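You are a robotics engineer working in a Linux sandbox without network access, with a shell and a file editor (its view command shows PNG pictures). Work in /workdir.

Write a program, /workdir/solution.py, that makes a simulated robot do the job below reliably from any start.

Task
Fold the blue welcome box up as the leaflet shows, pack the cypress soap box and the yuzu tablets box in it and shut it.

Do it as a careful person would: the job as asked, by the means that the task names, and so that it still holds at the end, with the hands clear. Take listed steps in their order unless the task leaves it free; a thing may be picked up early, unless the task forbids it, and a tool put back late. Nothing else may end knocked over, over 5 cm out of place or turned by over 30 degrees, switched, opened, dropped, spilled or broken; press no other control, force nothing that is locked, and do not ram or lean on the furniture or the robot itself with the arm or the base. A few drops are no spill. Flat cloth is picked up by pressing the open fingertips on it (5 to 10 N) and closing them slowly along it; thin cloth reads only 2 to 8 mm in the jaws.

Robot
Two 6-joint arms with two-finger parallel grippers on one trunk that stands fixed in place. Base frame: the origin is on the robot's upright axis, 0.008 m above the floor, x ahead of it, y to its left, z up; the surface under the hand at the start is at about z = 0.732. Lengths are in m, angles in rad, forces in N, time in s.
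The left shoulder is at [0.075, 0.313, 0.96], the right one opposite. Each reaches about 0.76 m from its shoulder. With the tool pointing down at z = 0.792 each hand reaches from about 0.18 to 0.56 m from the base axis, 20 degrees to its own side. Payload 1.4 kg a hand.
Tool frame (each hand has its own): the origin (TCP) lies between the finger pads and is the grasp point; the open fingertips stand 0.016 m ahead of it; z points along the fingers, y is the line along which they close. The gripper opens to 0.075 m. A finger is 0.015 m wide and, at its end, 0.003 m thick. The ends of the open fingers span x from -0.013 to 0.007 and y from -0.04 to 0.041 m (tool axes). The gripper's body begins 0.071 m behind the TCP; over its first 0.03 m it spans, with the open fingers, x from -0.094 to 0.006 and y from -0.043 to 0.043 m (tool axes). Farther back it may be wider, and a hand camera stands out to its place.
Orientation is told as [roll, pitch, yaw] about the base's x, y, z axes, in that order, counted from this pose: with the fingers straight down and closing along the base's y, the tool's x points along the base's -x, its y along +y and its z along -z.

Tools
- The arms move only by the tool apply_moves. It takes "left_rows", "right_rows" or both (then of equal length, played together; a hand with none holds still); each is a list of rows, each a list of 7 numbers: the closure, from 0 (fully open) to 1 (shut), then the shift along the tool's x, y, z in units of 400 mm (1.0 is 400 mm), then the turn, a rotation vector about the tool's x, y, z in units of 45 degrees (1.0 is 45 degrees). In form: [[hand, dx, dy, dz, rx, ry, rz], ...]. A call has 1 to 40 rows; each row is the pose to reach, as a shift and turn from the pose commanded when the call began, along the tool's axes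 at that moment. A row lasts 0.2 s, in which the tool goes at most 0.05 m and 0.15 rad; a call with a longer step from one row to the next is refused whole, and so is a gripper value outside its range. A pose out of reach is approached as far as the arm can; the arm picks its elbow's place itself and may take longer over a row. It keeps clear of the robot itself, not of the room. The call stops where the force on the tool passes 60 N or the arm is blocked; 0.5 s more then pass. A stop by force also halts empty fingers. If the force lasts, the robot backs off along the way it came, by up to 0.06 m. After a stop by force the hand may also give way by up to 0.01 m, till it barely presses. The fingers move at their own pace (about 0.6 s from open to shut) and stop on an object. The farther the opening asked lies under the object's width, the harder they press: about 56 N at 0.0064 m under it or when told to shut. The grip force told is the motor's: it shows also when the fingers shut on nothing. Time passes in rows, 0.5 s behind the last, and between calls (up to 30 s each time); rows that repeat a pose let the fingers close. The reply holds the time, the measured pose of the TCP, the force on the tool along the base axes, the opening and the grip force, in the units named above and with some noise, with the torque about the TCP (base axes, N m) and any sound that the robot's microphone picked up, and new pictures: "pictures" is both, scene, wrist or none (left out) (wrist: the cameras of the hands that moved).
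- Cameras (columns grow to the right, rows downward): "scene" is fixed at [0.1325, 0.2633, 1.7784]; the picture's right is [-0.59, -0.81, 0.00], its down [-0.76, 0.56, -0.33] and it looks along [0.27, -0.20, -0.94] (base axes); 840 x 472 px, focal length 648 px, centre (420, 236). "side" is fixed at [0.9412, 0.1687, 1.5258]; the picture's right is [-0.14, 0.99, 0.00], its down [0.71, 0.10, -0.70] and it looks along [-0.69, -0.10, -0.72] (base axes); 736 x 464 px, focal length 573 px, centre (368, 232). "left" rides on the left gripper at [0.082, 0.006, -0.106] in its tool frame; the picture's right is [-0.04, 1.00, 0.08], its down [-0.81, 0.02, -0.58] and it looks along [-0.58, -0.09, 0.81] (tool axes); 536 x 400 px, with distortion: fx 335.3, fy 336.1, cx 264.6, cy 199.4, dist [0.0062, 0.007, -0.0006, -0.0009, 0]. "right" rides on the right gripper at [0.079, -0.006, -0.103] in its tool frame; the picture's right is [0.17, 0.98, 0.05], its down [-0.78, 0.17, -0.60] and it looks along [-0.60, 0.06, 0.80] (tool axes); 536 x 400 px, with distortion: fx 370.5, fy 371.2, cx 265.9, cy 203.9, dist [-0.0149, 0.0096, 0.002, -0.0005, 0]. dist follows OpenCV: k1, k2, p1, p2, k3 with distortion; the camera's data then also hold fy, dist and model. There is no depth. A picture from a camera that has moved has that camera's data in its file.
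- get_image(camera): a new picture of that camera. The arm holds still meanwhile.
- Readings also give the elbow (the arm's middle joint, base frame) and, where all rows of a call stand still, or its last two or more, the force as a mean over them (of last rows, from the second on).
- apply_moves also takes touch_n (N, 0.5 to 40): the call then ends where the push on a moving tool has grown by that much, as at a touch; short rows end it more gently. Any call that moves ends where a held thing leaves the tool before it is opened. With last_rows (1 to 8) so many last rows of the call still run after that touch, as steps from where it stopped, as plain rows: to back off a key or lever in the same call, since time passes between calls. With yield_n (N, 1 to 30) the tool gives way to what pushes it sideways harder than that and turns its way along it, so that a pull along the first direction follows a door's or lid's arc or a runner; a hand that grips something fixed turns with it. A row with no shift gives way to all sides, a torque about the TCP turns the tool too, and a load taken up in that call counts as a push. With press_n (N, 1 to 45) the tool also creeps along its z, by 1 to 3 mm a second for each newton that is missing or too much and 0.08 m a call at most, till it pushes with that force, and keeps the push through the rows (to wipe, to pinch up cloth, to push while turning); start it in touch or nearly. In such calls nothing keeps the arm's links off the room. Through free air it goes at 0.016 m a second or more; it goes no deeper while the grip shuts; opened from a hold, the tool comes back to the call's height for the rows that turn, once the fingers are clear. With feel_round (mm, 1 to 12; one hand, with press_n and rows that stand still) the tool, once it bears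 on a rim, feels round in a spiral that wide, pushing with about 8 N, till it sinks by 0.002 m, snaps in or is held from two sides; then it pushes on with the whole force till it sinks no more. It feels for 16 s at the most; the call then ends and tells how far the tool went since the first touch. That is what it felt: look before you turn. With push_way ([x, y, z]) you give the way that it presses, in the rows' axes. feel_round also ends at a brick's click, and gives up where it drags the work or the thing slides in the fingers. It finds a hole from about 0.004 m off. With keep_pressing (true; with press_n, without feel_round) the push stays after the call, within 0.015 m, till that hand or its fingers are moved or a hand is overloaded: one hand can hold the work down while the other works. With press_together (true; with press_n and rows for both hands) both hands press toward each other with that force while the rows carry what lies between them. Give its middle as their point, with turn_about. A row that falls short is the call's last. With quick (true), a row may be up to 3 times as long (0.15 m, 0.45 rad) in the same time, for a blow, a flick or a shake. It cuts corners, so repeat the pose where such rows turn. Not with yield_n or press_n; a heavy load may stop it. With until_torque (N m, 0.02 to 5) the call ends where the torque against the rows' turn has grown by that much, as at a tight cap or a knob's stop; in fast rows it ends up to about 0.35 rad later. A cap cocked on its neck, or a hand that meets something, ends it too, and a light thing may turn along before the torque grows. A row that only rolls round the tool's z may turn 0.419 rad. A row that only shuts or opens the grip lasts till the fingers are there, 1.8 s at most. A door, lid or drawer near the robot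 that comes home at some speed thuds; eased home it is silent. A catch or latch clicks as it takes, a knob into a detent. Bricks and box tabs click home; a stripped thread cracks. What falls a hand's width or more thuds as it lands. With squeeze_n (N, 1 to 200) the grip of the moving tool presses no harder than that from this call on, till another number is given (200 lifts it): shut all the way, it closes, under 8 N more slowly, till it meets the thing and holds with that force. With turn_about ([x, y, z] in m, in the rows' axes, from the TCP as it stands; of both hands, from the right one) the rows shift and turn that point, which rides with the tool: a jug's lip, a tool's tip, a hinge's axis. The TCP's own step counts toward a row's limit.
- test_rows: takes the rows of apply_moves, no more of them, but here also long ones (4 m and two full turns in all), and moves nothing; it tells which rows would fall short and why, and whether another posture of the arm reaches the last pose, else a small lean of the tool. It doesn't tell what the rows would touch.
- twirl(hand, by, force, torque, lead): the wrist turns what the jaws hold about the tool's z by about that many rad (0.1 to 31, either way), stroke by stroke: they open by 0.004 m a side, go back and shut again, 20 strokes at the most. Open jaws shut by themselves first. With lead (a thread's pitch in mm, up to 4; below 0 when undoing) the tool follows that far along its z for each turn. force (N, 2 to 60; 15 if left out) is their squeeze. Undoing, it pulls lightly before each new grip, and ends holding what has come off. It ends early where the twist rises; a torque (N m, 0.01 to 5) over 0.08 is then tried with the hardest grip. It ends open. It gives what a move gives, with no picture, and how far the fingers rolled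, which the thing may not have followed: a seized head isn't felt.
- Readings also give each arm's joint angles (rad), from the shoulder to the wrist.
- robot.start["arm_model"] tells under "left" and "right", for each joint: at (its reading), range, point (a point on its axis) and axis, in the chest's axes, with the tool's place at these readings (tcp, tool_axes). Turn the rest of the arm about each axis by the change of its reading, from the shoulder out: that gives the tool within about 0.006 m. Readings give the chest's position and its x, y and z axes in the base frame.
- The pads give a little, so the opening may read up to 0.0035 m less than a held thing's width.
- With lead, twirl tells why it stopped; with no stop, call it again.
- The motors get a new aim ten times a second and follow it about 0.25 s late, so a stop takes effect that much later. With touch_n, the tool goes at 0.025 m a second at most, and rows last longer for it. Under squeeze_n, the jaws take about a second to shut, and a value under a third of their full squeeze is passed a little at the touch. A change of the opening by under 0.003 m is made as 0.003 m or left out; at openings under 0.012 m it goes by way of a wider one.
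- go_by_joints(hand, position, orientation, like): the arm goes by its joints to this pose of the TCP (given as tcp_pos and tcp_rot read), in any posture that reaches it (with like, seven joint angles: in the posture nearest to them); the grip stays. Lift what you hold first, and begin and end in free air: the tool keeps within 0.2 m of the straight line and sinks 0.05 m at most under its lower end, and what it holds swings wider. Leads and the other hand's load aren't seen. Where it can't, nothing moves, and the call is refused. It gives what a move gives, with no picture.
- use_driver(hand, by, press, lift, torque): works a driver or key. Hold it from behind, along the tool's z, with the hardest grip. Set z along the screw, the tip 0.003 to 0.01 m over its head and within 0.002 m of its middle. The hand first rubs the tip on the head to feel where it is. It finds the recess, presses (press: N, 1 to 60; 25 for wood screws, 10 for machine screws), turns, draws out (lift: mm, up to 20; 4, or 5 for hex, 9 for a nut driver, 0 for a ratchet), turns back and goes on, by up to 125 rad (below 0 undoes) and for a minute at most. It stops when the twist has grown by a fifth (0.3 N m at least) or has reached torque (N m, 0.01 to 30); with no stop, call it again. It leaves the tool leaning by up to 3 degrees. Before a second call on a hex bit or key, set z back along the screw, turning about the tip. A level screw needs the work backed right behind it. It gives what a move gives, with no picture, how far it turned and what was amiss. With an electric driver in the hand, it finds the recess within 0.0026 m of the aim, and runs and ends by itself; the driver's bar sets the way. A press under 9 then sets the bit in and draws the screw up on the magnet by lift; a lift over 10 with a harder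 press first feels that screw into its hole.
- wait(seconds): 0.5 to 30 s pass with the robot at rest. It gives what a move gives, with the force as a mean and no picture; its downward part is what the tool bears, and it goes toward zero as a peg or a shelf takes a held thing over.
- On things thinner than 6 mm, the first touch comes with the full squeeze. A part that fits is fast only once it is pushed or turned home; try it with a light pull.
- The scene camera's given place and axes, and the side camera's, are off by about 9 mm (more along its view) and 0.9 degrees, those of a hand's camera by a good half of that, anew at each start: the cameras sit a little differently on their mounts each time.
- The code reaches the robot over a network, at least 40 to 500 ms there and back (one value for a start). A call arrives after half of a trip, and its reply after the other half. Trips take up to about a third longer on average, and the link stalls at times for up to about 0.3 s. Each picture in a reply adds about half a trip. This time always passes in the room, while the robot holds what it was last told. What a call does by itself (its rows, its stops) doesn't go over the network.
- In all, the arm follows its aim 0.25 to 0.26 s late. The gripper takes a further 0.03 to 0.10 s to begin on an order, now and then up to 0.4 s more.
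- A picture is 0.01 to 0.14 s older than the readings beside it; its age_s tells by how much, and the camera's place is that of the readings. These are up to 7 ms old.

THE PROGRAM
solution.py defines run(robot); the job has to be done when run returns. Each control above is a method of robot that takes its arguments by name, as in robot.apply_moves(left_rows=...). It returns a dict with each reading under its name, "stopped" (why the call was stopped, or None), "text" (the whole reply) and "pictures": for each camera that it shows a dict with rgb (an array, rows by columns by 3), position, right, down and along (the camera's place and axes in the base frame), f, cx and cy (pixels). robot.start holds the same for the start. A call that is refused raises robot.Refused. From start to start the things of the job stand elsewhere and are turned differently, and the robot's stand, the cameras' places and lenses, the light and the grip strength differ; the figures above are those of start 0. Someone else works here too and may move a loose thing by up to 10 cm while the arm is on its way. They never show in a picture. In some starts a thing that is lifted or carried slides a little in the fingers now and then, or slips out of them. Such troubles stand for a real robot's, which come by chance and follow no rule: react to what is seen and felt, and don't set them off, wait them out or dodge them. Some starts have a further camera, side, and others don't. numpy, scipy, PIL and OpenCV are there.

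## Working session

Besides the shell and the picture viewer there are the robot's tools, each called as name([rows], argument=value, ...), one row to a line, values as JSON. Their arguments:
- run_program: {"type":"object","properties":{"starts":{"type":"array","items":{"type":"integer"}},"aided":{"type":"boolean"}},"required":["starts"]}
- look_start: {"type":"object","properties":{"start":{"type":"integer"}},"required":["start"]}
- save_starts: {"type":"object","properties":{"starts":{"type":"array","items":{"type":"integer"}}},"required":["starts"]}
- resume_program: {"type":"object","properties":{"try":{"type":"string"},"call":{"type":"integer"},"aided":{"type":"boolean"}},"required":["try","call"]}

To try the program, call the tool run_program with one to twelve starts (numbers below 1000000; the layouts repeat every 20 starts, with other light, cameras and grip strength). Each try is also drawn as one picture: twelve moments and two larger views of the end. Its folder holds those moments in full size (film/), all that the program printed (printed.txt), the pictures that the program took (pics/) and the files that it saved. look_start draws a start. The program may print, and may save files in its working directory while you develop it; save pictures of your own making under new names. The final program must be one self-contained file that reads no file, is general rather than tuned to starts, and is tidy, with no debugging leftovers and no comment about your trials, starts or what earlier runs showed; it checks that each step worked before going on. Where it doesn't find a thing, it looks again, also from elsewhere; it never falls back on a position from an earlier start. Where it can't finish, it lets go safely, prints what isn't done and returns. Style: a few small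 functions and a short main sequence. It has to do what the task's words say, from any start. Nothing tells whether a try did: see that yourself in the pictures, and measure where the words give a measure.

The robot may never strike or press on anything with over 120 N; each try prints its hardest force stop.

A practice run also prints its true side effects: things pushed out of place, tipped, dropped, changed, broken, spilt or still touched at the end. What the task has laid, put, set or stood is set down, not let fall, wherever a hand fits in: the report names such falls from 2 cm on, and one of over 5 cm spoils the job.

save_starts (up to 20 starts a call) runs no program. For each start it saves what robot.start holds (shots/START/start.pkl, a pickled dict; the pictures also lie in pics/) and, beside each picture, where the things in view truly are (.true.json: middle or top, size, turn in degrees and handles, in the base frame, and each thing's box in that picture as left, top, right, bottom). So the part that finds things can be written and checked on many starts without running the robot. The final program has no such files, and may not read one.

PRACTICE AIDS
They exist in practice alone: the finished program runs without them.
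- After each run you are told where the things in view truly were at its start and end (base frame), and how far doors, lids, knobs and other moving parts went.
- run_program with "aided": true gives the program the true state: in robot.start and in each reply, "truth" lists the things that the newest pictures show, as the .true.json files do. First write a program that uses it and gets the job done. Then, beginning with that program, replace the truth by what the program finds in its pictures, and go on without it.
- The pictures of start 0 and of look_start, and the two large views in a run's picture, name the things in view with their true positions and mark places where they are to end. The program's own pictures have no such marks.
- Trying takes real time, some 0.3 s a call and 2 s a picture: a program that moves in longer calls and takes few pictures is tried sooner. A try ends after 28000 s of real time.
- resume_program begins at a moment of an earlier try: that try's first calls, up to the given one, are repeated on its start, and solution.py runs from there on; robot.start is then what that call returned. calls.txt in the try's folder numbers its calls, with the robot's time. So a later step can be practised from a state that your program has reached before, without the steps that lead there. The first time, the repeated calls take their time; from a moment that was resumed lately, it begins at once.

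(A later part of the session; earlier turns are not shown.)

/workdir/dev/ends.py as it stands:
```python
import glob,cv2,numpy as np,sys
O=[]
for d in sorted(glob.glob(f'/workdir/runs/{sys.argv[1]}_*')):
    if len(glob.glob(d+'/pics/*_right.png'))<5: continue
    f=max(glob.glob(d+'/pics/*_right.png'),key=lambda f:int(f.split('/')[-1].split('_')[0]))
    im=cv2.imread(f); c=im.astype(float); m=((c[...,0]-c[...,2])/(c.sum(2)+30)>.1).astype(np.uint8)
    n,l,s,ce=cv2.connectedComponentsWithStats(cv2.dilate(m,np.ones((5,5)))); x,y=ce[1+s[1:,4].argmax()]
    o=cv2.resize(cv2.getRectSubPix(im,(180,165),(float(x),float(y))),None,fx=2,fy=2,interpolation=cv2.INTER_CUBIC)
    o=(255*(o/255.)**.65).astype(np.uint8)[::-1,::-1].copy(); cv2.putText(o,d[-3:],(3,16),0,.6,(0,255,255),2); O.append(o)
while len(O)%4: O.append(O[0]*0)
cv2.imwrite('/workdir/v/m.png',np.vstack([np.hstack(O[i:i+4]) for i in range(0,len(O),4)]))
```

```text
truly, at the end (base frame, m): blue welcome box middle [0.371, 0.005, 0.733], turned -92.0 degrees; cypress soap box middle [0.386, 0.003, 0.744], turned 86.0 degrees; blue welcome box inside top [0.375, 0.005, 0.735], turned -92.0 degrees; yuzu tablets box middle [0.501, 0.308, 0.739], turned 144.0 degrees; blue welcome box left lid wing middle [0.429, 0.106, 0.841], turned to 1.3 degrees (shut 90.0, open 0.0); blue welcome box left wall top middle [0.374, 0.095, 0.791], turned to 94.5 degrees (shut 90.0, open 0.0); blue welcome box right lid wing middle [0.422, -0.1, 0.841], turned to 1.4 degrees (shut 90.0, open 0.0); blue welcome box right wall top middle [0.368, -0.085, 0.791], turned to 92.4 degrees (shut 90.0, open 0.0); blue welcome box left front ear middle [0.345, 0.096, 0.761], turned to 89.4 degrees (shut 90.0, open 0.0); blue welcome box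 left outer wall middle [0.374, 0.099, 0.762], turned to 89.5 degrees (shut 90.0, open 0.0); blue welcome box right outer wall middle [0.368, -0.088, 0.762], turned to 89.5 degrees (shut 90.0, open 0.0); blue welcome box left inner wall middle [0.374, 0.091, 0.762], turned to 84.7 degrees (shut 90.0, open 0.0); blue welcome box right inner wall middle [0.369, -0.081, 0.763], turned to 86.9 degrees (shut 90.0, open 0.0); blue welcome box left back ear middle [0.404, 0.094, 0.761], turned to 89.4 degrees (shut 90.0, open 0.0); blue welcome box right back ear middle [0.398, -0.086, 0.761], turned to 89.4 degrees (shut 90.0, open 0.0); blue welcome box tuck flap middle [0.429, 0.003, 0.916], turned to -0.0 degrees (shut 90.0, open 0.0)
truly, parts that move: blue welcome box left inner wall turns from 90 (shut) to 0 (open) degrees: -0 at the start, -0 to 109.8 on the way, 84.7 at the end; blue welcome box left wall top turns from 90 (shut) to 0 (open) degrees: -0 at the start, -0 to 99.6 on the way, 94.5 at the end; blue welcome box left outer wall turns from 90 (shut) to 0 (open) degrees: -0 at the start, -0 to 90.4 on the way, 89.5 at the end; blue welcome box left front ear turns from 90 (shut) to 0 (open) degrees: -0 at the start, -22.5 to 149.7 on the way, 89.4 at the end; blue welcome box left back ear turns from 90 (shut) to 0 (open) degrees: 0 at the start, -25.2 to 148.2 on the way, 89.4 at the end; blue welcome box front wall turns from 90 (shut) to 0 (open) degrees: 0 at the start, 0 to 146.4 on the way, 89.1 at the end; blue welcome box left lid wing turns from 90 (shut) to 0 (open) degrees: 0 at the start, 0 to 8.2 on the way, 1.3 at the end; blue welcome box back wall turns from 90 (shut) to 0 (open) degrees: -0 at the start, -0 to 147.2 on the way, 89 at the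 end
Stopped, since a small box is not to be seen. Not done: packing, shutting the lid.

start 443: the program ran to its end; ended at 1140 s after 596 calls; force stops 0; side effects: none; picture: runs/134_start443/film.png
truly, at the start (base frame, m): blue welcome box middle [0.312, 0.087, 0.739], turned -86.0 degrees; cypress soap box middle [0.396, -0.213, 0.747], turned 151.0 degrees; blue welcome box inside top [0.316, 0.087, 0.74], turned -86.0 degrees; yuzu tablets box middle [0.488, 0.367, 0.745], turned -16.0 degrees; blue welcome box right front ear middle [0.241, -0.031, 0.739], turned to -0.0 degrees (shut 90.0, open 0.0); blue welcome box right wall top middle [0.322, -0.068, 0.739], turned to -0.0 degrees (shut 90.0, open 0.0); blue welcome box right inner wall middle [0.324, -0.099, 0.739], turned to -0.0 degrees (shut 90.0, open 0.0); blue welcome box right outer wall middle [0.32, -0.036, 0.739], turned to -0.0 degrees (shut 90.0, open 0.0); blue welcome box right back ear middle [0.398, -0.021, 0.739], turned to 0.0 degrees (shut 90.0, open 0.0); blue welcome box front wall middle [0.232, 0.081, 0.739], turned to 0.0 degrees (shut 90.0, open 0.0); blue welcome box back wall middle [0.393, 0.092, 0.739], turned to -0.0 degrees (shut 90.0, open 0.0); blue welcome box left inner wall middle [0.3, 0.273, 0.739], turned to -0.0 degrees (shut 90.0, open 0.0); blue welcome box right lid wing middle [0.478, -0.006, 0.739], turned to 0.0 degrees (shut 90.0, open 0.0); blue welcome box left wall top middle [0.302, 0.241, 0.739], turned to -0.0 degrees (shut 90.0, open 0.0); blue welcome box lid middle [0.471, 0.097, 0.739], turned to -0.0 degrees (shut 90.0, open 0.0); blue welcome box left front ear middle [0.226, 0.194, 0.739], turned to -0.0 degrees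 (shut 90.0, open 0.0)
truly, at the end (base frame, m): blue welcome box middle [0.381, -0.001, 0.739], turned -92.0 degrees; cypress soap box middle [0.393, -0.003, 0.75], turned -91.0 degrees; blue welcome box inside top [0.385, -0.001, 0.74], turned -92.0 degrees; yuzu tablets box middle [0.397, -0.006, 0.767], turned -92.0 degrees; blue welcome box left wall top middle [0.383, 0.089, 0.796], turned to 94.1 degrees (shut 90.0, open 0.0); blue welcome box right wall top middle [0.378, -0.091, 0.796], turned to 92.1 degrees (shut 90.0, open 0.0); blue welcome box left front ear middle [0.354, 0.09, 0.766], turned to 89.4 degrees (shut 90.0, open 0.0); blue welcome box right front ear middle [0.348, -0.09, 0.766], turned to 89.4 degrees (shut 90.0, open 0.0); blue welcome box left outer wall middle [0.384, 0.093, 0.768], turned to 89.5 degrees (shut 90.0, open 0.0); blue welcome box left inner wall middle [0.383, 0.086, 0.768], turned to 85.2 degrees (shut 90.0, open 0.0); blue welcome box left lid wing middle [0.384, 0.081, 0.773], turned to 91.7 degrees (shut 90.0, open 0.0); blue welcome box right outer wall middle [0.377, -0.094, 0.768], turned to 89.5 degrees (shut 90.0, open 0.0); blue welcome box right inner wall middle [0.378, -0.087, 0.768], turned to 87.2 degrees (shut 90.0, open 0.0); blue welcome box right lid wing middle [0.379, -0.082, 0.773], turned to 92.0 degrees (shut 90.0, open 0.0); blue welcome box left back ear middle [0.412, 0.088, 0.766], turned to 89.5 degrees (shut 90.0, open 0.0); blue welcome box right back ear middle [0.406, -0.092, 0.766], turned to 89.5 degrees (shut 90.0, open 0.0)
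truly, parts that move: blue welcome box right front ear turns from 90 (shut) to 0 (open) degrees: -0 at the start, -27.3 to 150.5 on the way, 89.4 at the end; blue welcome box right wall top turns from 90 (shut) to 0 (open) degrees: -0 at the start, -0.6 to 99.3 on the way, 92.1 at the end; blue welcome box right inner wall turns from 90 (shut) to 0 (open) degrees: -0 at the start, -0 to 111.1 on the way, 87.2 at the end; blue welcome box right outer wall turns from 90 (shut) to 0 (open) degrees: -0 at the start, -0.2 to 90.4 on the way, 89.5 at the end; blue welcome box right back ear turns from 90 (shut) to 0 (open) degrees: 0 at the start, -26.7 to 151.7 on the way, 89.5 at the end; blue welcome box front wall turns from 90 (shut) to 0 (open) degrees: 0 at the start, 0 to 147.9 on the way, 89.3 at the end; blue welcome box back wall turns from 90 (shut) to 0 (open) degrees: -0 at the start, -0 to 147.4 on the way, 91.1 at the end; blue welcome box left inner wall turns from 90 (shut) to 0 (open) degrees: -0 at the start, -0 to 110.5 on the way, 85.2 at the end
The box is folded, packed and shut.

start 444: the program ran to its end; ended at 1088 s after 551 calls; force stops 0; side effects: none; picture: runs/134_start444/film.png
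truly, at the start (base frame, m): blue welcome box middle [0.308, -0.063, 0.748], turned -111.0 degrees; cypress soap box middle [0.447, -0.425, 0.757], turned -121.0 degrees; blue welcome box inside top [0.312, -0.065, 0.75], turned -111.0 degrees; yuzu tablets box middle [0.563, 0.277, 0.754], turned -95.0 degrees; blue welcome box left wall top middle [0.362, 0.082, 0.748], turned to -0.0 degrees (shut 90.0, open 0.0); blue welcome box left outer wall middle [0.351, 0.051, 0.748], turned to -0.0 degrees (shut 90.0, open 0.0); blue welcome box left front ear middle [0.273, 0.07, 0.748], turned to -0.0 degrees (shut 90.0, open 0.0); blue welcome box left inner wall middle [0.373, 0.111, 0.748], turned to -0.0 degrees (shut 90.0, open 0.0); blue welcome box left back ear middle [0.421, 0.014, 0.748], turned to 0.0 degrees (shut 90.0, open 0.0); blue welcome box front wall middle [0.233, -0.035, 0.748], turned to 0.0 degrees (shut 90.0, open 0.0); blue welcome box right outer wall middle [0.265, -0.178, 0.748], turned to -0.0 degrees (shut 90.0, open 0.0); blue welcome box right wall top middle [0.253, -0.208, 0.748], turned to -0.0 degrees (shut 90.0, open 0.0); blue welcome box right back ear middle [0.342, -0.196, 0.748], turned to 0.0 degrees (shut 90.0, open 0.0); blue welcome box back wall middle [0.383, -0.092, 0.748], turned to -0.0 degrees (shut 90.0, open 0.0); blue welcome box right inner wall middle [0.242, -0.238, 0.748], turned to -0.0 degrees (shut 90.0, open 0.0); blue welcome box left lid wing middle [0.494, -0.023, 0.748], turned to 0.0 degrees (shut 90.0, open 0.0)
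truly, at the end (base frame, m): blue welcome box middle [0.393, -0.006, 0.748], turned -94.0 degrees; blue welcome box inside top [0.397, -0.006, 0.75], turned -94.0 degrees; yuzu tablets box middle [0.403, -0.013, 0.777], turned 84.0 degrees; blue welcome box right wall top middle [0.387, -0.096, 0.806], turned to 92.0 degrees (shut 90.0, open 0.0); blue welcome box left wall top middle [0.399, 0.084, 0.806], turned to 94.1 degrees (shut 90.0, open 0.0); blue welcome box right front ear middle [0.358, -0.094, 0.776], turned to 89.4 degrees (shut 90.0, open 0.0); blue welcome box left front ear middle [0.37, 0.086, 0.776], turned to 89.4 degrees (shut 90.0, open 0.0); blue welcome box right outer wall middle [0.387, -0.099, 0.778], turned to 89.5 degrees (shut 90.0, open 0.0); blue welcome box right inner wall middle [0.387, -0.092, 0.778], turned to 87.3 degrees (shut 90.0, open 0.0); blue welcome box right lid wing middle [0.389, -0.087, 0.783], turned to 91.4 degrees (shut 90.0, open 0.0); blue welcome box left outer wall middle [0.399, 0.088, 0.778], turned to 89.5 degrees (shut 90.0, open 0.0); blue welcome box left inner wall middle [0.399, 0.08, 0.778], turned to 85.1 degrees (shut 90.0, open 0.0); blue welcome box left lid wing middle [0.399, 0.075, 0.783], turned to 93.5 degrees (shut 90.0, open 0.0); blue welcome box right back ear middle [0.416, -0.098, 0.776], turned to 89.5 degrees (shut 90.0, open 0.0); blue welcome box left back ear middle [0.427, 0.082, 0.776], turned to 89.5 degrees (shut 90.0, open 0.0); blue welcome box front wall middle [0.341, -0.002, 0.777], turned to 89.3 degrees (shut 90.0, open 0.0)
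truly, parts that move: blue welcome box left wall top turns from 90 (shut) to 0 (open) degrees: -0 at the start, -0 to 99.5 on the way, 94.1 at the end; blue welcome box left outer wall turns from 90 (shut) to 0 (open) degrees: -0 at the start, -0 to 90.4 on the way, 89.5 at the end; blue welcome box left front ear turns from 90 (shut) to 0 (open) degrees: -0 at the start, -16.9 to 149.8 on the way, 89.4 at the end; blue welcome box left inner wall turns from 90 (shut) to 0 (open) degrees: -0 at the start, -0 to 110.5 on the way, 85.1 at the end; blue welcome box left back ear turns from 90 (shut) to 0 (open) degrees: 0 at the start, -9 to 147.9 on the way, 89.5 at the end; blue welcome box front wall turns from 90 (shut) to 0 (open) degrees: 0 at the start, 0 to 144.6 on the way, 89.3 at the end; blue welcome box right outer wall turns from 90 (shut) to 0 (open) degrees: -0 at the start, -0.1 to 90.4 on the way, 89.5 at the end; blue welcome box right wall top turns from 90 (shut) to 0 (open) degrees: -0 at the start, -0.5 to 97.5 on the way, 92 at the end
The box is folded, packed and shut.

start 447: the program ran to its end; ended at 1459 s after 705 calls; force stops 0; side effects: none; picture: runs/134_start447/film.png
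truly, at the start (base frame, m): blue welcome box middle [0.351, -0.049, 0.735], turned -125.0 degrees; cypress soap box middle [0.482, -0.322, 0.743], turned -16.0 degrees; blue welcome box inside top [0.354, -0.051, 0.736], turned -125.0 degrees; yuzu tablets box middle [0.415, 0.289, 0.741], turned -123.0 degrees; blue welcome box left front ear middle [0.35, 0.089, 0.735], turned to -0.0 degrees (shut 90.0, open 0.0); blue welcome box front wall middle [0.285, -0.003, 0.735], turned to 0.0 degrees (shut 90.0, open 0.0); blue welcome box left outer wall middle [0.421, 0.052, 0.735], turned to -0.0 degrees (shut 90.0, open 0.0); blue welcome box left wall top middle [0.439, 0.078, 0.735], turned to -0.0 degrees (shut 90.0, open 0.0); blue welcome box left inner wall middle [0.457, 0.104, 0.735], turned to -0.0 degrees (shut 90.0, open 0.0); blue welcome box left back ear middle [0.48, -0.002, 0.735], turned to 0.0 degrees (shut 90.0, open 0.0); blue welcome box back wall middle [0.417, -0.095, 0.735], turned to -0.0 degrees (shut 90.0, open 0.0); blue welcome box right front ear middle [0.221, -0.095, 0.735], turned to -0.0 degrees (shut 90.0, open 0.0); blue welcome box right outer wall middle [0.28, -0.149, 0.735], turned to -0.0 degrees (shut 90.0, open 0.0); blue welcome box left lid wing middle [0.541, -0.056, 0.735], turned to 0.0 degrees (shut 90.0, open 0.0); blue welcome box right wall top middle [0.262, -0.176, 0.735], turned to -0.0 degrees (shut 90.0, open 0.0); blue welcome box right back ear middle [0.351, -0.186, 0.735], turned to 0.0 degrees (shut 90.0, open 0.0)
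truly, at the end (base frame, m): blue welcome box middle [0.378, 0.005, 0.735], turned -90.0 degrees; cypress soap box middle [0.39, 0.006, 0.746], turned 91.0 degrees; blue welcome box inside top [0.382, 0.005, 0.736], turned -90.0 degrees; yuzu tablets box middle [0.39, 0.003, 0.763], turned 91.0 degrees; blue welcome box left wall top middle [0.377, 0.095, 0.792], turned to 94.0 degrees (shut 90.0, open 0.0); blue welcome box right wall top middle [0.378, -0.085, 0.792], turned to 92.2 degrees (shut 90.0, open 0.0); blue welcome box left front ear middle [0.348, 0.095, 0.762], turned to 89.4 degrees (shut 90.0, open 0.0); blue welcome box right front ear middle [0.349, -0.085, 0.762], turned to 89.4 degrees (shut 90.0, open 0.0); blue welcome box left outer wall middle [0.377, 0.099, 0.764], turned to 89.5 degrees (shut 90.0, open 0.0); blue welcome box left inner wall middle [0.377, 0.092, 0.764], turned to 85.3 degrees (shut 90.0, open 0.0); blue welcome box left lid wing middle [0.379, 0.087, 0.769], turned to 91.8 degrees (shut 90.0, open 0.0); blue welcome box right outer wall middle [0.378, -0.088, 0.764], turned to 89.5 degrees (shut 90.0, open 0.0); blue welcome box right inner wall middle [0.378, -0.081, 0.764], turned to 87.1 degrees (shut 90.0, open 0.0); blue welcome box right lid wing middle [0.379, -0.076, 0.769], turned to 92.4 degrees (shut 90.0, open 0.0); blue welcome box left back ear middle [0.406, 0.095, 0.762], turned to 89.4 degrees (shut 90.0, open 0.0); blue welcome box right back ear middle [0.406, -0.085, 0.762], turned to 89.5 degrees (shut 90.0, open 0.0)
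truly, parts that move: blue welcome box left front ear turns from 90 (shut) to 0 (open) degrees: -0 at the start, -8.1 to 148.1 on the way, 89.4 at the end; blue welcome box front wall turns from 90 (shut) to 0 (open) degrees: 0 at the start, 0 to 140.3 on the way, 89.3 at the end; blue welcome box left outer wall turns from 90 (shut) to 0 (open) degrees: -0 at the start, -0 to 90.5 on the way, 89.5 at the end; blue welcome box left wall top turns from 90 (shut) to 0 (open) degrees: -0 at the start, -0 to 99.4 on the way, 94 at the end; blue welcome box left inner wall turns from 90 (shut) to 0 (open) degrees: -0 at the start, -0.1 to 110.8 on the way, 85.3 at the end; blue welcome box left back ear turns from 90 (shut) to 0 (open) degrees: 0 at the start, -16.2 to 146.8 on the way, 89.4 at the end; blue welcome box back wall turns from 90 (shut) to 0 (open) degrees: -0 at the start, -0 to 143.7 on the way, 91.1 at the end; blue welcome box right front ear turns from 90 (shut) to 0 (open) degrees: -0 at the start, -8.1 to 150.3 on the way, 89.4 at the end
The box is folded, packed and shut.

start 448: the program ran to its end; ended at 1114 s after 570 calls; force stops 1, the hardest at 60 N; side effects: none; picture: runs/134_start448/film.png
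truly, at the start (base frame, m): blue welcome box middle [0.337, 0.084, 0.74], turned -122.0 degrees; cypress soap box middle [0.466, -0.296, 0.747], turned -92.0 degrees; blue welcome box inside top [0.34, 0.082, 0.742], turned -122.0 degrees; yuzu tablets box middle [0.549, 0.358, 0.747], turned -83.0 degrees; blue welcome box right back ear middle [0.345, -0.053, 0.74], turned to 0.0 degrees (shut 90.0, open 0.0); blue welcome box right wall top middle [0.255, -0.048, 0.74], turned to -0.0 degrees (shut 90.0, open 0.0); blue welcome box right inner wall middle [0.238, -0.074, 0.74], turned to -0.0 degrees (shut 90.0, open 0.0); blue welcome box right outer wall middle [0.272, -0.02, 0.74], turned to -0.0 degrees (shut 90.0, open 0.0); blue welcome box right lid wing middle [0.418, -0.088, 0.74], turned to 0.0 degrees (shut 90.0, open 0.0); blue welcome box right front ear middle [0.21, 0.03, 0.74], turned to -0.0 degrees (shut 90.0, open 0.0); blue welcome box back wall middle [0.405, 0.041, 0.74], turned to -0.0 degrees (shut 90.0, open 0.0); blue welcome box lid middle [0.472, -0.001, 0.74], turned to -0.0 degrees (shut 90.0, open 0.0); blue welcome box front wall middle [0.269, 0.126, 0.74], turned to 0.0 degrees (shut 90.0, open 0.0); blue welcome box tuck flap middle [0.536, -0.04, 0.74], turned to -0.0 degrees (shut 90.0, open 0.0); blue welcome box left back ear middle [0.464, 0.137, 0.74], turned to 0.0 degrees (shut 90.0, open 0.0); blue welcome box left lid wing middle [0.527, 0.087, 0.74], turned to 0.0 degrees (shut 90.0, open 0.0)
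truly, at the end (base frame, m): blue welcome box middle [0.377, 0.005, 0.74], turned -90.0 degrees; cypress soap box middle [0.388, 0.007, 0.75], turned -89.0 degrees; blue welcome box inside top [0.381, 0.005, 0.742], turned -90.0 degrees; yuzu tablets box middle [0.388, -0.001, 0.768], turned -90.0 degrees; blue welcome box left wall top middle [0.376, 0.095, 0.798], turned to 94.2 degrees (shut 90.0, open 0.0); blue welcome box right wall top middle [0.378, -0.086, 0.798], turned to 92.4 degrees (shut 90.0, open 0.0); blue welcome box left front ear middle [0.347, 0.094, 0.768], turned to 89.4 degrees (shut 90.0, open 0.0); blue welcome box right front ear middle [0.349, -0.086, 0.768], turned to 89.4 degrees (shut 90.0, open 0.0); blue welcome box left outer wall middle [0.376, 0.098, 0.769], turned to 89.5 degrees (shut 90.0, open 0.0); blue welcome box left inner wall middle [0.377, 0.091, 0.769], turned to 85.1 degrees (shut 90.0, open 0.0); blue welcome box left lid wing middle [0.378, 0.086, 0.775], turned to 92.5 degrees (shut 90.0, open 0.0); blue welcome box right outer wall middle [0.378, -0.089, 0.769], turned to 89.5 degrees (shut 90.0, open 0.0); blue welcome box right lid wing middle [0.379, -0.077, 0.775], turned to 90.8 degrees (shut 90.0, open 0.0); blue welcome box right inner wall middle [0.378, -0.082, 0.77], turned to 86.9 degrees (shut 90.0, open 0.0); blue welcome box left back ear middle [0.405, 0.095, 0.767], turned to 89.5 degrees (shut 90.0, open 0.0); blue welcome box right back ear middle [0.406, -0.085, 0.767], turned to 89.5 degrees (shut 90.0, open 0.0)
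truly, parts that move: blue welcome box right back ear turns from 90 (shut) to 0 (open) degrees: 0 at the start, -19.6 to 148.8 on the way, 89.5 at the end; blue welcome box right wall top turns from 90 (shut) to 0 (open) degrees: -0 at the start, -0.5 to 98.1 on the way, 92.4 at the end; blue welcome box right inner wall turns from 90 (shut) to 0 (open) degrees: -0 at the start, -0 to 111.6 on the way, 86.9 at the end; blue welcome box right outer wall turns from 90 (shut) to 0 (open) degrees: -0 at the start, -0.4 to 90.4 on the way, 89.5 at the end; blue welcome box right lid wing turns from 90 (shut) to 0 (open) degrees: 0 at the start, 0 to 157.6 on the way, 90.8 at the end; blue welcome box right front ear turns from 90 (shut) to 0 (open) degrees: -0 at the start, -14.6 to 151.6 on the way, 89.4 at the end; blue welcome box back wall turns from 90 (shut) to 0 (open) degrees: -0 at the start, -0 to 145.4 on the way, 91.1 at the end; blue welcome box lid turns from 90 (shut) to 0 (open) degrees: -0 at the start, -8.5 to 91.5 on the way, 91.5 at the end
The box is folded, packed and shut.

start 449: the program ran to its end; ended at 1129 s after 588 calls; force stops 0; side effects: none; picture: runs/134_start449/film.png
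truly, at the start (base frame, m): blue welcome box middle [0.345, 0.054, 0.749], turned -93.0 degrees; cypress soap box middle [0.515, -0.247, 0.757], turned 140.0 degrees; blue welcome box inside top [0.349, 0.054, 0.751], turned -93.0 degrees; yuzu tablets box middle [0.573, 0.34, 0.756], turned 129.0 degrees; blue welcome box left inner wall middle [0.356, 0.24, 0.749], turned to -0.0 degrees (shut 90.0, open 0.0); blue welcome box right inner wall middle [0.334, -0.132, 0.749], turned to -0.0 degrees (shut 90.0, open 0.0); blue welcome box left wall top middle [0.354, 0.208, 0.749], turned to -0.0 degrees (shut 90.0, open 0.0); blue welcome box right wall top middle [0.336, -0.101, 0.749], turned to -0.0 degrees (shut 90.0, open 0.0); blue welcome box left front ear middle [0.273, 0.171, 0.749], turned to -0.0 degrees (shut 90.0, open 0.0); blue welcome box left outer wall middle [0.352, 0.176, 0.749], turned to -0.0 degrees (shut 90.0, open 0.0); blue welcome box right outer wall middle [0.338, -0.069, 0.749], turned to -0.0 degrees (shut 90.0, open 0.0); blue welcome box right front ear middle [0.26, -0.054, 0.749], turned to -0.0 degrees (shut 90.0, open 0.0); blue welcome box left back ear middle [0.431, 0.161, 0.749], turned to 0.0 degrees (shut 90.0, open 0.0); blue welcome box right back ear middle [0.418, -0.063, 0.749], turned to 0.0 degrees (shut 90.0, open 0.0)
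truly, at the end (base frame, m): blue welcome box middle [0.385, -0.002, 0.749], turned -90.0 degrees; cypress soap box middle [0.397, -0.001, 0.76], turned -90.0 degrees; blue welcome box inside top [0.389, -0.002, 0.751], turned -90.0 degrees; yuzu tablets box middle [0.397, -0.003, 0.778], turned 90.0 degrees; blue welcome box right wall top middle [0.385, -0.092, 0.807], turned to 94.7 degrees (shut 90.0, open 0.0); blue welcome box left wall top middle [0.385, 0.088, 0.807], turned to 94.3 degrees (shut 90.0, open 0.0); blue welcome box left front ear middle [0.356, 0.088, 0.777], turned to 89.5 degrees (shut 90.0, open 0.0); blue welcome box right outer wall middle [0.385, -0.095, 0.778], turned to 89.5 degrees (shut 90.0, open 0.0); blue welcome box left outer wall middle [0.385, 0.092, 0.778], turned to 89.5 degrees (shut 90.0, open 0.0); blue welcome box right lid wing middle [0.386, -0.083, 0.784], turned to 91.3 degrees (shut 90.0, open 0.0); blue welcome box right inner wall middle [0.385, -0.088, 0.778], turned to 84.6 degrees (shut 90.0, open 0.0); blue welcome box left lid wing middle [0.387, 0.08, 0.784], turned to 90.6 degrees (shut 90.0, open 0.0); blue welcome box left inner wall middle [0.385, 0.085, 0.778], turned to 85.0 degrees (shut 90.0, open 0.0); blue welcome box right back ear middle [0.414, -0.092, 0.776], turned to 89.5 degrees (shut 90.0, open 0.0); blue welcome box left back ear middle [0.414, 0.088, 0.776], turned to 89.5 degrees (shut 90.0, open 0.0); blue welcome box front wall middle [0.333, -0.002, 0.778], turned to 89.3 degrees (shut 90.0, open 0.0)
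truly, parts that move: blue welcome box left inner wall turns from 90 (shut) to 0 (open) degrees: -0 at the start, -0 to 111.2 on the way, 85 at the end; blue welcome box right inner wall turns from 90 (shut) to 0 (open) degrees: -0 at the start, -0 to 111.2 on the way, 84.6 at the end; blue welcome box left wall top turns from 90 (shut) to 0 (open) degrees: -0 at the start, -0 to 99.4 on the way, 94.3 at the end; blue welcome box right wall top turns from 90 (shut) to 0 (open) degrees: -0 at the start, -0.5 to 99 on the way, 94.7 at the end; blue welcome box left front ear turns from 90 (shut) to 0 (open) degrees: -0 at the start, -6.4 to 160.7 on the way, 89.5 at the end; blue welcome box left outer wall turns from 90 (shut) to 0 (open) degrees: -0 at the start, -0 to 90.4 on the way, 89.5 at the end; blue welcome box right outer wall turns from 90 (shut) to 0 (open) degrees: -0 at the start, -1.5 to 90.4 on the way, 89.5 at the end; blue welcome box right front ear turns from 90 (shut) to 0 (open) degrees: -0 at the start, -6.4 to 153.6 on the way, 89.4 at the end
The box is folded, packed and shut.

start 450: the program ran to its end; ended at 1441 s after 633 calls; force stops 0; side effects: none; picture: runs/134_start450/film.png
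truly, at the start (base frame, m): blue welcome box middle [0.394, 0.13, 0.739], turned -95.0 degrees; cypress soap box middle [0.581, -0.092, 0.746], turned 88.0 degrees; blue welcome box inside top [0.398, 0.13, 0.74], turned -95.0 degrees; yuzu tablets box middle [0.56, 0.368, 0.745], turned 99.0 degrees; blue welcome box left inner wall middle [0.411, 0.316, 0.739], turned to -0.0 degrees (shut 90.0, open 0.0); blue welcome box left wall top middle [0.408, 0.284, 0.739], turned to -0.0 degrees (shut 90.0, open 0.0); blue welcome box left front ear middle [0.326, 0.249, 0.739], turned to -0.0 degrees (shut 90.0, open 0.0); blue welcome box left outer wall middle [0.405, 0.252, 0.739], turned to -0.0 degrees (shut 90.0, open 0.0); blue pyjama top middle [0.609, 0.72, 0.771], its own corners (two of the hem, then the upper outer ends) [[0.648, 0.625, 0.741], [0.645, 0.717, 0.739], [0.677, 0.793, 0.741], [0.516, 0.679, 0.738]], the middle of its top edge [0.563, 0.811, 0.748], 23% lying open; blue welcome box right inner wall middle [0.377, -0.055, 0.739], turned to -0.0 degrees (shut 90.0, open 0.0)
truly, at the end (base frame, m): blue welcome box middle [0.38, 0.035, 0.739], turned -89.0 degrees; cypress soap box middle [0.39, 0.034, 0.749], turned 91.0 degrees; blue welcome box inside top [0.384, 0.035, 0.74], turned -89.0 degrees; yuzu tablets box middle [0.389, 0.035, 0.765], turned 92.0 degrees; blue welcome box left wall top middle [0.378, 0.125, 0.797], turned to 94.1 degrees (shut 90.0, open 0.0); blue welcome box left front ear middle [0.348, 0.124, 0.767], turned to 89.4 degrees (shut 90.0, open 0.0); blue welcome box left outer wall middle [0.378, 0.128, 0.768], turned to 89.5 degrees (shut 90.0, open 0.0); blue welcome box left lid wing middle [0.379, 0.116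, 0.773], turned to 91.8 degrees (shut 90.0, open 0.0); blue welcome box left inner wall middle [0.378, 0.121, 0.768], turned to 85.1 degrees (shut 90.0, open 0.0); blue welcome box right wall top middle [0.382, -0.055, 0.797], turned to 92.4 degrees (shut 90.0, open 0.0); blue welcome box right front ear middle [0.352, -0.056, 0.767], turned to 89.4 degrees (shut 90.0, open 0.0); blue welcome box left back ear middle [0.406, 0.126, 0.766], turned to 89.5 degrees (shut 90.0, open 0.0); blue welcome box right outer wall middle [0.382, -0.059, 0.768], turned to 89.5 degrees (shut 90.0, open 0.0); blue welcome box right inner wall middle [0.382, -0.051, 0.768], turned to 86.9 degrees (shut 90.0, open 0.0); blue welcome box right lid wing middle [0.383, -0.046, 0.774], turned to 92.7 degrees (shut 90.0, open 0.0); blue welcome box right back ear middle [0.41, -0.055, 0.766], turned to 89.5 degrees (shut 90.0, open 0.0)
truly, parts that move: blue welcome box left inner wall turns from 90 (shut) to 0 (open) degrees: -0 at the start, -0 to 110.1 on the way, 85.1 at the end; blue welcome box left wall top turns from 90 (shut) to 0 (open) degrees: -0 at the start, -0 to 99.5 on the way, 94.1 at the end; blue welcome box left front ear turns from 90 (shut) to 0 (open) degrees: -0 at the start, -24.1 to 149 on the way, 89.4 at the end; blue welcome box left outer wall turns from 90 (shut) to 0 (open) degrees: -0 at the start, -0 to 90.4 on the way, 89.5 at the end; blue welcome box right inner wall turns from 90 (shut) to 0 (open) degrees: -0 at the start, -0 to 110.3 on the way, 86.9 at the end; blue welcome box front wall turns from 90 (shut) to 0 (open) degrees: 0 at the start, 0 to 146.9 on the way, 89.3 at the end; blue welcome box left back ear turns from 90 (shut) to 0 (open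) degrees: 0 at the start, -16.5 to 146.6 on the way, 89.5 at the end; blue welcome box back wall turns from 90 (shut) to 0 (open) degrees: -0 at the start, -0 to 143.7 on the way, 91.1 at the end
The box is folded, packed and shut.

start 453: the program ran to its end; ended at 1626 s after 822 calls; force stops 0; side effects: none; picture: runs/134_start453/film.png
truly, at the start (base frame, m): blue welcome box middle [0.252, -0.098, 0.747], turned -104.0 degrees; cypress soap box middle [0.363, -0.357, 0.754], turned 154.0 degrees; blue welcome box inside top [0.256, -0.099, 0.748], turned -104.0 degrees; yuzu tablets box middle [0.539, 0.209, 0.754], turned -139.0 degrees; blue welcome box right back ear middle [0.302, -0.226, 0.747], turned to 0.0 degrees (shut 90.0, open 0.0); blue welcome box right lid wing middle [0.382, -0.236, 0.747], turned to 0.0 degrees (shut 90.0, open 0.0); blue welcome box back wall middle [0.33, -0.117, 0.747], turned to -0.0 degrees (shut 90.0, open 0.0); blue welcome box right outer wall middle [0.223, -0.217, 0.747], turned to -0.0 degrees (shut 90.0, open 0.0); blue welcome box lid middle [0.407, -0.136, 0.747], turned to -0.0 degrees (shut 90.0, open 0.0); blue welcome box right wall top middle [0.215, -0.248, 0.747], turned to -0.0 degrees (shut 90.0, open 0.0); blue welcome box right inner wall middle [0.207, -0.279, 0.747], turned to -0.0 degrees (shut 90.0, open 0.0); blue welcome box tuck flap middle [0.48, -0.154, 0.747], turned to -0.0 degrees (shut 90.0, open 0.0); blue welcome box right front ear middle [0.148, -0.188, 0.747], turned to -0.0 degrees (shut 90.0, open 0.0); blue welcome box left lid wing middle [0.432, -0.036, 0.747], turned to 0.0 degrees (shut 90.0, open 0.0); blue welcome box front wall middle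 [0.174, -0.079, 0.747], turned to 0.0 degrees (shut 90.0, open 0.0); blue welcome box left back ear middle [0.356, -0.008, 0.747], turned to 0.0 degrees (shut 90.0, open 0.0)
truly, at the end (base frame, m): blue welcome box middle [0.39, -0.01, 0.747], turned -91.0 degrees; cypress soap box middle [0.402, -0.012, 0.757], turned -90.0 degrees; blue welcome box inside top [0.394, -0.011, 0.748], turned -91.0 degrees; yuzu tablets box middle [0.4, -0.012, 0.774], turned 89.0 degrees; blue welcome box right wall top middle [0.388, -0.101, 0.805], turned to 92.5 degrees (shut 90.0, open 0.0); blue welcome box right front ear middle [0.359, -0.1, 0.775], turned to 89.4 degrees (shut 90.0, open 0.0); blue welcome box left wall top middle [0.392, 0.08, 0.804], turned to 94.0 degrees (shut 90.0, open 0.0); blue welcome box left front ear middle [0.362, 0.08, 0.775], turned to 89.4 degrees (shut 90.0, open 0.0); blue welcome box right outer wall middle [0.388, -0.104, 0.776], turned to 89.5 degrees (shut 90.0, open 0.0); blue welcome box right inner wall middle [0.388, -0.097, 0.776], turned to 86.8 degrees (shut 90.0, open 0.0); blue welcome box right lid wing middle [0.389, -0.092, 0.781], turned to 92.1 degrees (shut 90.0, open 0.0); blue welcome box left outer wall middle [0.392, 0.083, 0.776], turned to 89.5 degrees (shut 90.0, open 0.0); blue welcome box left inner wall middle [0.391, 0.076, 0.776], turned to 85.3 degrees (shut 90.0, open 0.0); blue welcome box left lid wing middle [0.392, 0.071, 0.781], turned to 91.4 degrees (shut 90.0, open 0.0); blue welcome box right back ear middle [0.416, -0.101, 0.774], turned to 89.5 degrees (shut 90.0, open 0.0); blue welcome box left back ear middle [0.42, 0.079, 0.774], turned to 89.4 degrees (shut 90.0, open 0.0)
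truly, parts that move: blue welcome box right back ear turns from 90 (shut) to 0 (open) degrees: 0 at the start, -27.8 to 149.4 on the way, 89.5 at the end; blue welcome box right lid wing turns from 90 (shut) to 0 (open) degrees: 0 at the start, 0 to 164 on the way, 92.1 at the end; blue welcome box back wall turns from 90 (shut) to 0 (open) degrees: -0 at the start, -0 to 148.3 on the way, 91.1 at the end; blue welcome box right outer wall turns from 90 (shut) to 0 (open) degrees: -0 at the start, -0 to 90.4 on the way, 89.5 at the end; blue welcome box lid turns from 90 (shut) to 0 (open) degrees: -0 at the start, -8.9 to 91.5 on the way, 91.5 at the end; blue welcome box right wall top turns from 90 (shut) to 0 (open) degrees: -0 at the start, -0.5 to 98.4 on the way, 92.5 at the end; blue welcome box right inner wall turns from 90 (shut) to 0 (open) degrees: -0 at the start, -0 to 109.5 on the way, 86.8 at the end; blue welcome box tuck flap turns from 90 (shut) to 0 (open) degrees: -0 at the start, -0.2 to 110.9 on the way, 88.1 at the end
The box is folded, packed and shut.

start 454: the program ran to its end; ended at 1165 s after 625 calls; force stops 0; side effects: none; picture: runs/134_start454/film.png
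truly, at the start (base frame, m): blue welcome box middle [0.429, -0.057, 0.736], turned -134.0 degrees; cypress soap box middle [0.505, -0.312, 0.744], turned -115.0 degrees; blue welcome box inside top [0.432, -0.06, 0.738], turned -134.0 degrees; yuzu tablets box middle [0.601, 0.391, 0.742], turned -64.0 degrees; blue welcome box right outer wall middle [0.343, -0.145, 0.736], turned to -0.0 degrees (shut 90.0, open 0.0); blue welcome box right front ear middle [0.294, -0.082, 0.736], turned to -0.0 degrees (shut 90.0, open 0.0); blue welcome box right wall top middle [0.321, -0.168, 0.736], turned to -0.0 degrees (shut 90.0, open 0.0); blue welcome box right inner wall middle [0.299, -0.191, 0.736], turned to -0.0 degrees (shut 90.0, open 0.0); blue welcome box right back ear middle [0.407, -0.193, 0.736], turned to 0.0 degrees (shut 90.0, open 0.0); blue welcome box front wall middle [0.371, -0.001, 0.736], turned to 0.0 degrees (shut 90.0, open 0.0); blue welcome box back wall middle [0.487, -0.113, 0.736], turned to -0.0 degrees (shut 90.0, open 0.0); blue welcome box right lid wing middle [0.471, -0.242, 0.736], turned to 0.0 degrees (shut 90.0, open 0.0); blue welcome box lid middle [0.543, -0.168, 0.736], turned to -0.0 degrees (shut 90.0, open 0.0); blue welcome box left front ear middle [0.451, 0.079, 0.736], turned to -0.0 degrees (shut 90.0, open 0.0); blue welcome box left outer wall middle [0.514, 0.031, 0.736], turned to -0.0 degrees (shut 90.0, open 0.0); blue pyjama top middle [0.645, 0.616, 0.769], its own corners (two of the hem, then the upper outer ends) [[0.673, 0.518, 0.738], [0.68, 0.61, 0.736], [0.719, 0.682, 0.739], [0.548, 0.585, 0.736]], the middle of its top edge [0.608, 0.712, 0.746], 23% lying open
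truly, at the end (base frame, m): blue welcome box middle [0.381, -0.004, 0.736], turned -90.0 degrees; cypress soap box middle [0.392, -0.005, 0.747], turned -90.0 degrees; blue welcome box inside top [0.385, -0.004, 0.738], turned -90.0 degrees; yuzu tablets box middle [0.389, -0.006, 0.763], turned -91.0 degrees; blue welcome box right wall top middle [0.38, -0.094, 0.794], turned to 92.0 degrees (shut 90.0, open 0.0); blue welcome box left wall top middle [0.381, 0.086, 0.794], turned to 94.1 degrees (shut 90.0, open 0.0); blue welcome box right front ear middle [0.351, -0.094, 0.764], turned to 89.4 degrees (shut 90.0, open 0.0); blue welcome box left front ear middle [0.352, 0.086, 0.764], turned to 89.4 degrees (shut 90.0, open 0.0); blue welcome box right outer wall middle [0.38, -0.098, 0.766], turned to 89.5 degrees (shut 90.0, open 0.0); blue welcome box left outer wall middle [0.381, 0.09, 0.766], turned to 89.5 degrees (shut 90.0, open 0.0); blue welcome box right inner wall middle [0.38, -0.09, 0.766], turned to 87.2 degrees (shut 90.0, open 0.0); blue welcome box right lid wing middle [0.381, -0.085, 0.771], turned to 93.5 degrees (shut 90.0, open 0.0); blue welcome box left inner wall middle [0.381, 0.082, 0.766], turned to 85.2 degrees (shut 90.0, open 0.0); blue welcome box left lid wing middle [0.382, 0.077, 0.771], turned to 92.3 degrees (shut 90.0, open 0.0); blue welcome box right back ear middle [0.408, -0.094, 0.764], turned to 89.5 degrees (shut 90.0, open 0.0); blue welcome box left back ear middle [0.41, 0.086, 0.764], turned to 89.4 degrees (shut 90.0, open 0.0)
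truly, parts that move: blue welcome box right outer wall turns from 90 (shut) to 0 (open) degrees: -0 at the start, -1 to 90.4 on the way, 89.5 at the end; blue welcome box right front ear turns from 90 (shut) to 0 (open) degrees: -0 at the start, -17.6 to 150.6 on the way, 89.4 at the end; blue welcome box right wall top turns from 90 (shut) to 0 (open) degrees: -0 at the start, -0.5 to 97.2 on the way, 92 at the end; blue welcome box right inner wall turns from 90 (shut) to 0 (open) degrees: -0 at the start, -0 to 110.9 on the way, 87.2 at the end; blue welcome box right back ear turns from 90 (shut) to 0 (open) degrees: 0 at the start, -17.6 to 150.5 on the way, 89.5 at the end; blue welcome box front wall turns from 90 (shut) to 0 (open) degrees: 0 at the start, 0 to 144.4 on the way, 89.3 at the end; blue welcome box back wall turns from 90 (shut) to 0 (open) degrees: -0 at the start, -0 to 144.1 on the way, 91.1 at the end; blue welcome box right lid wing turns from 90 (shut) to 0 (open) degrees: 0 at the start, -0.1 to 162.8 on the way, 93.5 at the end
The box is folded, packed and shut.

start 465: the program ran to its end; ended at 1203 s after 603 calls; force stops 0; side effects: none; picture: runs/134_start465/film.png
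truly, at the start (base frame, m): blue welcome box middle [0.271, 0.055, 0.739], turned -107.0 degrees; cypress soap box middle [0.454, -0.253, 0.746], turned -10.0 degrees; blue welcome box inside top [0.275, 0.054, 0.74], turned -107.0 degrees; yuzu tablets box middle [0.531, 0.333, 0.745], turned -165.0 degrees; blue welcome box right back ear middle [0.314, -0.075, 0.739], turned to 0.0 degrees (shut 90.0, open 0.0); blue welcome box right lid wing middle [0.394, -0.09, 0.739], turned to 0.0 degrees (shut 90.0, open 0.0); blue welcome box right wall top middle [0.226, -0.093, 0.739], turned to -0.0 degrees (shut 90.0, open 0.0); blue welcome box right outer wall middle [0.236, -0.062, 0.739], turned to -0.0 degrees (shut 90.0, open 0.0); blue welcome box right inner wall middle [0.217, -0.123, 0.739], turned to -0.0 degrees (shut 90.0, open 0.0); blue welcome box back wall middle [0.349, 0.032, 0.739], turned to -0.0 degrees (shut 90.0, open 0.0); blue welcome box left inner wall middle [0.326, 0.234, 0.739], turned to -0.0 degrees (shut 90.0, open 0.0); blue welcome box lid middle [0.424, 0.009, 0.739], turned to -0.0 degrees (shut 90.0, open 0.0); blue welcome box left wall top middle [0.317, 0.204, 0.739], turned to -0.0 degrees (shut 90.0, open 0.0); blue welcome box right front ear middle [0.163, -0.029, 0.739], turned to -0.0 degrees (shut 90.0, open 0.0); blue welcome box left outer wall middle [0.307, 0.173, 0.739], turned to -0.0 degrees (shut 90.0, open 0.0); blue welcome box left front ear middle [0.229, 0.186, 0.739], turned to -0.0 degrees (shut 90.0, open 0.0)
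truly, at the end (base frame, m): blue welcome box middle [0.384, 0.015, 0.739], turned -91.0 degrees; cypress soap box middle [0.396, 0.011, 0.749], turned 89.0 degrees; blue welcome box inside top [0.388, 0.015, 0.74], turned -91.0 degrees; yuzu tablets box middle [0.397, 0.008, 0.766], turned 89.0 degrees; blue welcome box left wall top middle [0.386, 0.105, 0.796], turned to 94.0 degrees (shut 90.0, open 0.0); blue welcome box left front ear middle [0.357, 0.105, 0.766], turned to 89.4 degrees (shut 90.0, open 0.0); blue welcome box left outer wall middle [0.386, 0.108, 0.768], turned to 89.5 degrees (shut 90.0, open 0.0); blue welcome box right wall top middle [0.383, -0.075, 0.796], turned to 92.7 degrees (shut 90.0, open 0.0); blue welcome box left lid wing middle [0.387, 0.096, 0.773], turned to 91.3 degrees (shut 90.0, open 0.0); blue welcome box left inner wall middle [0.386, 0.101, 0.768], turned to 85.3 degrees (shut 90.0, open 0.0); blue welcome box right outer wall middle [0.383, -0.079, 0.768], turned to 89.5 degrees (shut 90.0, open 0.0); blue welcome box left back ear middle [0.415, 0.104, 0.766], turned to 89.4 degrees (shut 90.0, open 0.0); blue welcome box right inner wall middle [0.383, -0.072, 0.768], turned to 86.6 degrees (shut 90.0, open 0.0); blue welcome box right lid wing middle [0.384, -0.067, 0.773], turned to 91.2 degrees (shut 90.0, open 0.0); blue welcome box right back ear middle [0.411, -0.076, 0.766], turned to 89.5 degrees (shut 90.0, open 0.0); blue welcome box front wall middle [0.333, 0.016, 0.767], turned to 89.3 degrees (shut 90.0, open 0.0)
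truly, parts that move: blue welcome box right back ear turns from 90 (shut) to 0 (open) degrees: 0 at the start, -18.4 to 150.1 on the way, 89.5 at the end; blue welcome box right lid wing turns from 90 (shut) to 0 (open) degrees: 0 at the start, 0 to 158.7 on the way, 91.2 at the end; blue welcome box right wall top turns from 90 (shut) to 0 (open) degrees: -0 at the start, -0.6 to 98.5 on the way, 92.7 at the end; blue welcome box right outer wall turns from 90 (shut) to 0 (open) degrees: -0 at the start, -0.1 to 90.4 on the way, 89.5 at the end; blue welcome box right inner wall turns from 90 (shut) to 0 (open) degrees: -0 at the start, -0 to 110.9 on the way, 86.6 at the end; blue welcome box back wall turns from 90 (shut) to 0 (open) degrees: -0 at the start, -0 to 144.8 on the way, 91.1 at the end; blue welcome box left inner wall turns from 90 (shut) to 0 (open) degrees: -0 at the start, -0 to 111.3 on the way, 85.3 at the end; blue welcome box lid turns from 90 (shut) to 0 (open) degrees: -0 at the start, -9.3 to 91.5 on the way, 91.5 at the end
The box is folded, packed and shut.
```

```bash
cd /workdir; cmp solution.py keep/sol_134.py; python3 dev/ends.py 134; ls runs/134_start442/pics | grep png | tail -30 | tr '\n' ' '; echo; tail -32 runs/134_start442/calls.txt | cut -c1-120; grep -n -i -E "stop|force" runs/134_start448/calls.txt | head
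```

```text
366_scene.png 367_left.png 369_scene.png 370_left.png 388_scene.png 389_left.png 390_right.png 395_scene.png 396_left.png 397_right.png 399_scene.png 400_left.png 401_right.png 402_scene.png 404_right.png 406_right.png 411_scene.png 417_scene.png 418_left.png 419_right.png 420_scene.png 422_scene.png 423_left.png 424_right.png 426_scene.png 427_left.png 428_right.png 430_scene.png 431_left.png 432_right.png 
371 845.8 s get_image
372 849.1 s apply_moves
373 849.3 s get_image
374 852.3 s apply_moves
375 856.2 s apply_moves
376 857.1 s apply_moves
377 862.4 s apply_moves
378 862.6 s get_image
379 866.2 s apply_moves
380 869.1 s apply_moves
381 871.7 s apply_moves
382 873.4 s apply_moves
383 876.4 s apply_moves
384 876.6 s get_image
385 876.9 s get_image
386 877.3 s get_image
387 878.0 s get_image
388 881.1 s apply_moves
389 881.3 s get_image
390 881.6 s get_image
391 886.4 s get_image
392 893.2 s apply_moves
393 893.4 s get_image
394 893.8 s get_image
395 899.0 s get_image
396 905.8 s apply_moves
397 905.9 s get_image
398 906.2 s get_image
399 911.3 s get_image
400 919.3 s apply_moves
401 922.4 s apply_moves
402 923.5 s apply_moves
```

View /workdir/v/m.png

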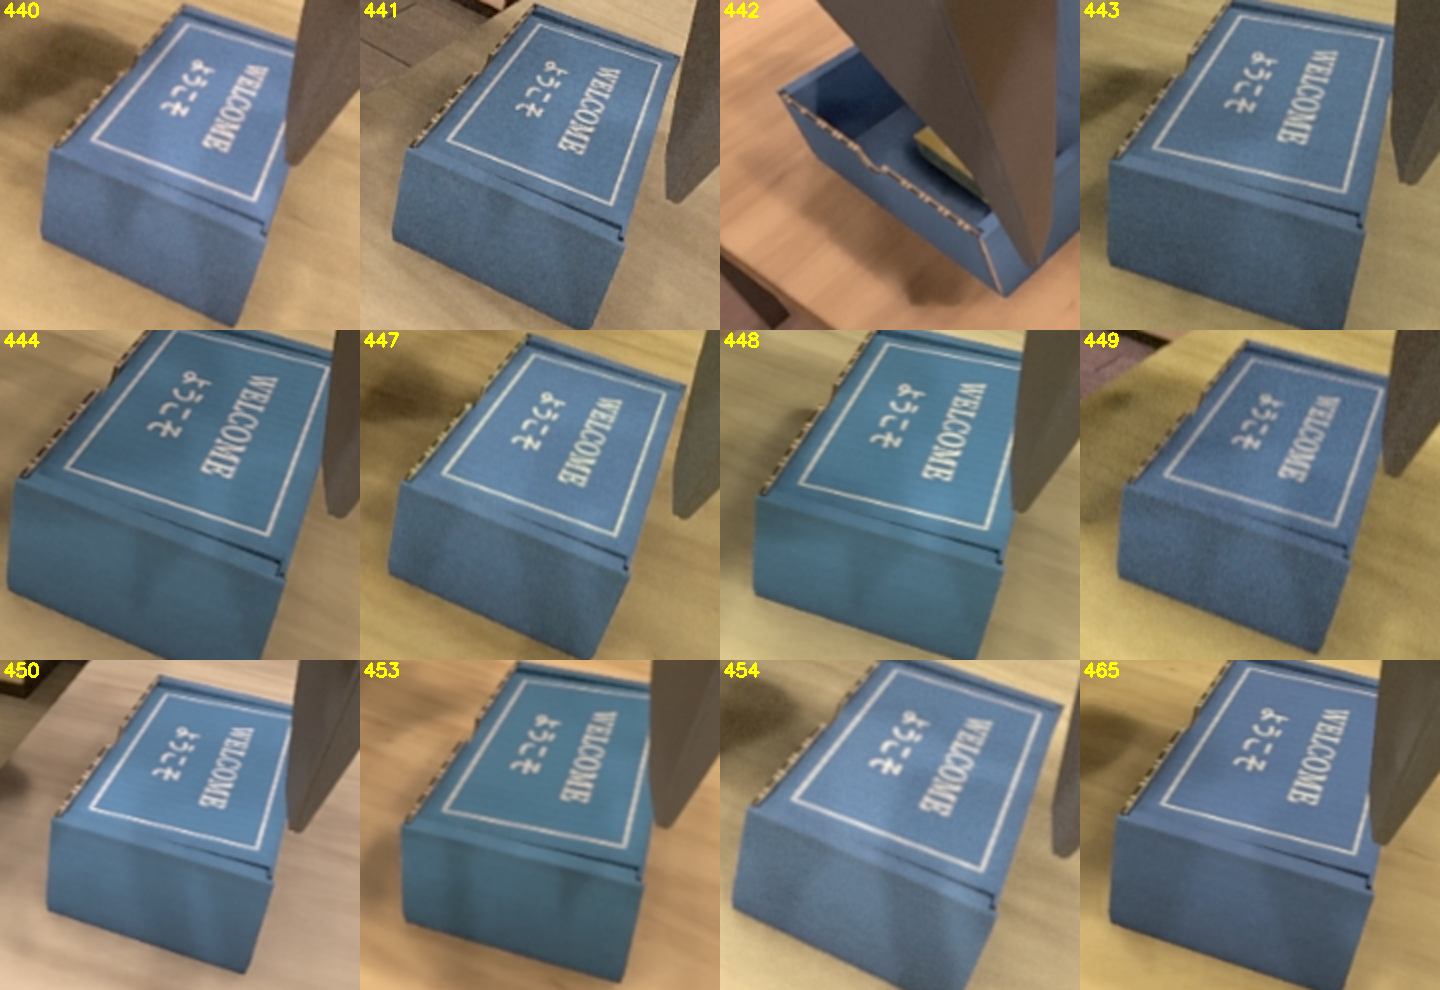

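```bash
cd /workdir && ls runs/134_start442/pics | grep -E "^(402|420|422|423)_"; python3 - <<'E'
import cv2,numpy as np
d='/workdir/runs/134_start442/pics/'
a,b,c=[cv2.imread(d+n) for n in ('402_scene.png','420_scene.png','422_scene.png')]
l=cv2.resize(cv2.imread(d+'423_left.png'),(632,472)); l=np.hstack([l,np.zeros((472,840-632,3),np.uint8)])
print(a.shape,b.shape)
a,b,c=[cv2.resize(x,(840,472)) for x in (a,b,c)]
cv2.imwrite('/workdir/v/a.png',np.vstack([np.hstack([a,b]),np.hstack([c,l])]))
E
```

```text
402_scene.json
402_scene.png
420_scene.json
420_scene.png
422_scene.json
422_scene.png
423_left.json
423_left.png
(472, 840, 3) (472, 840, 3)
```

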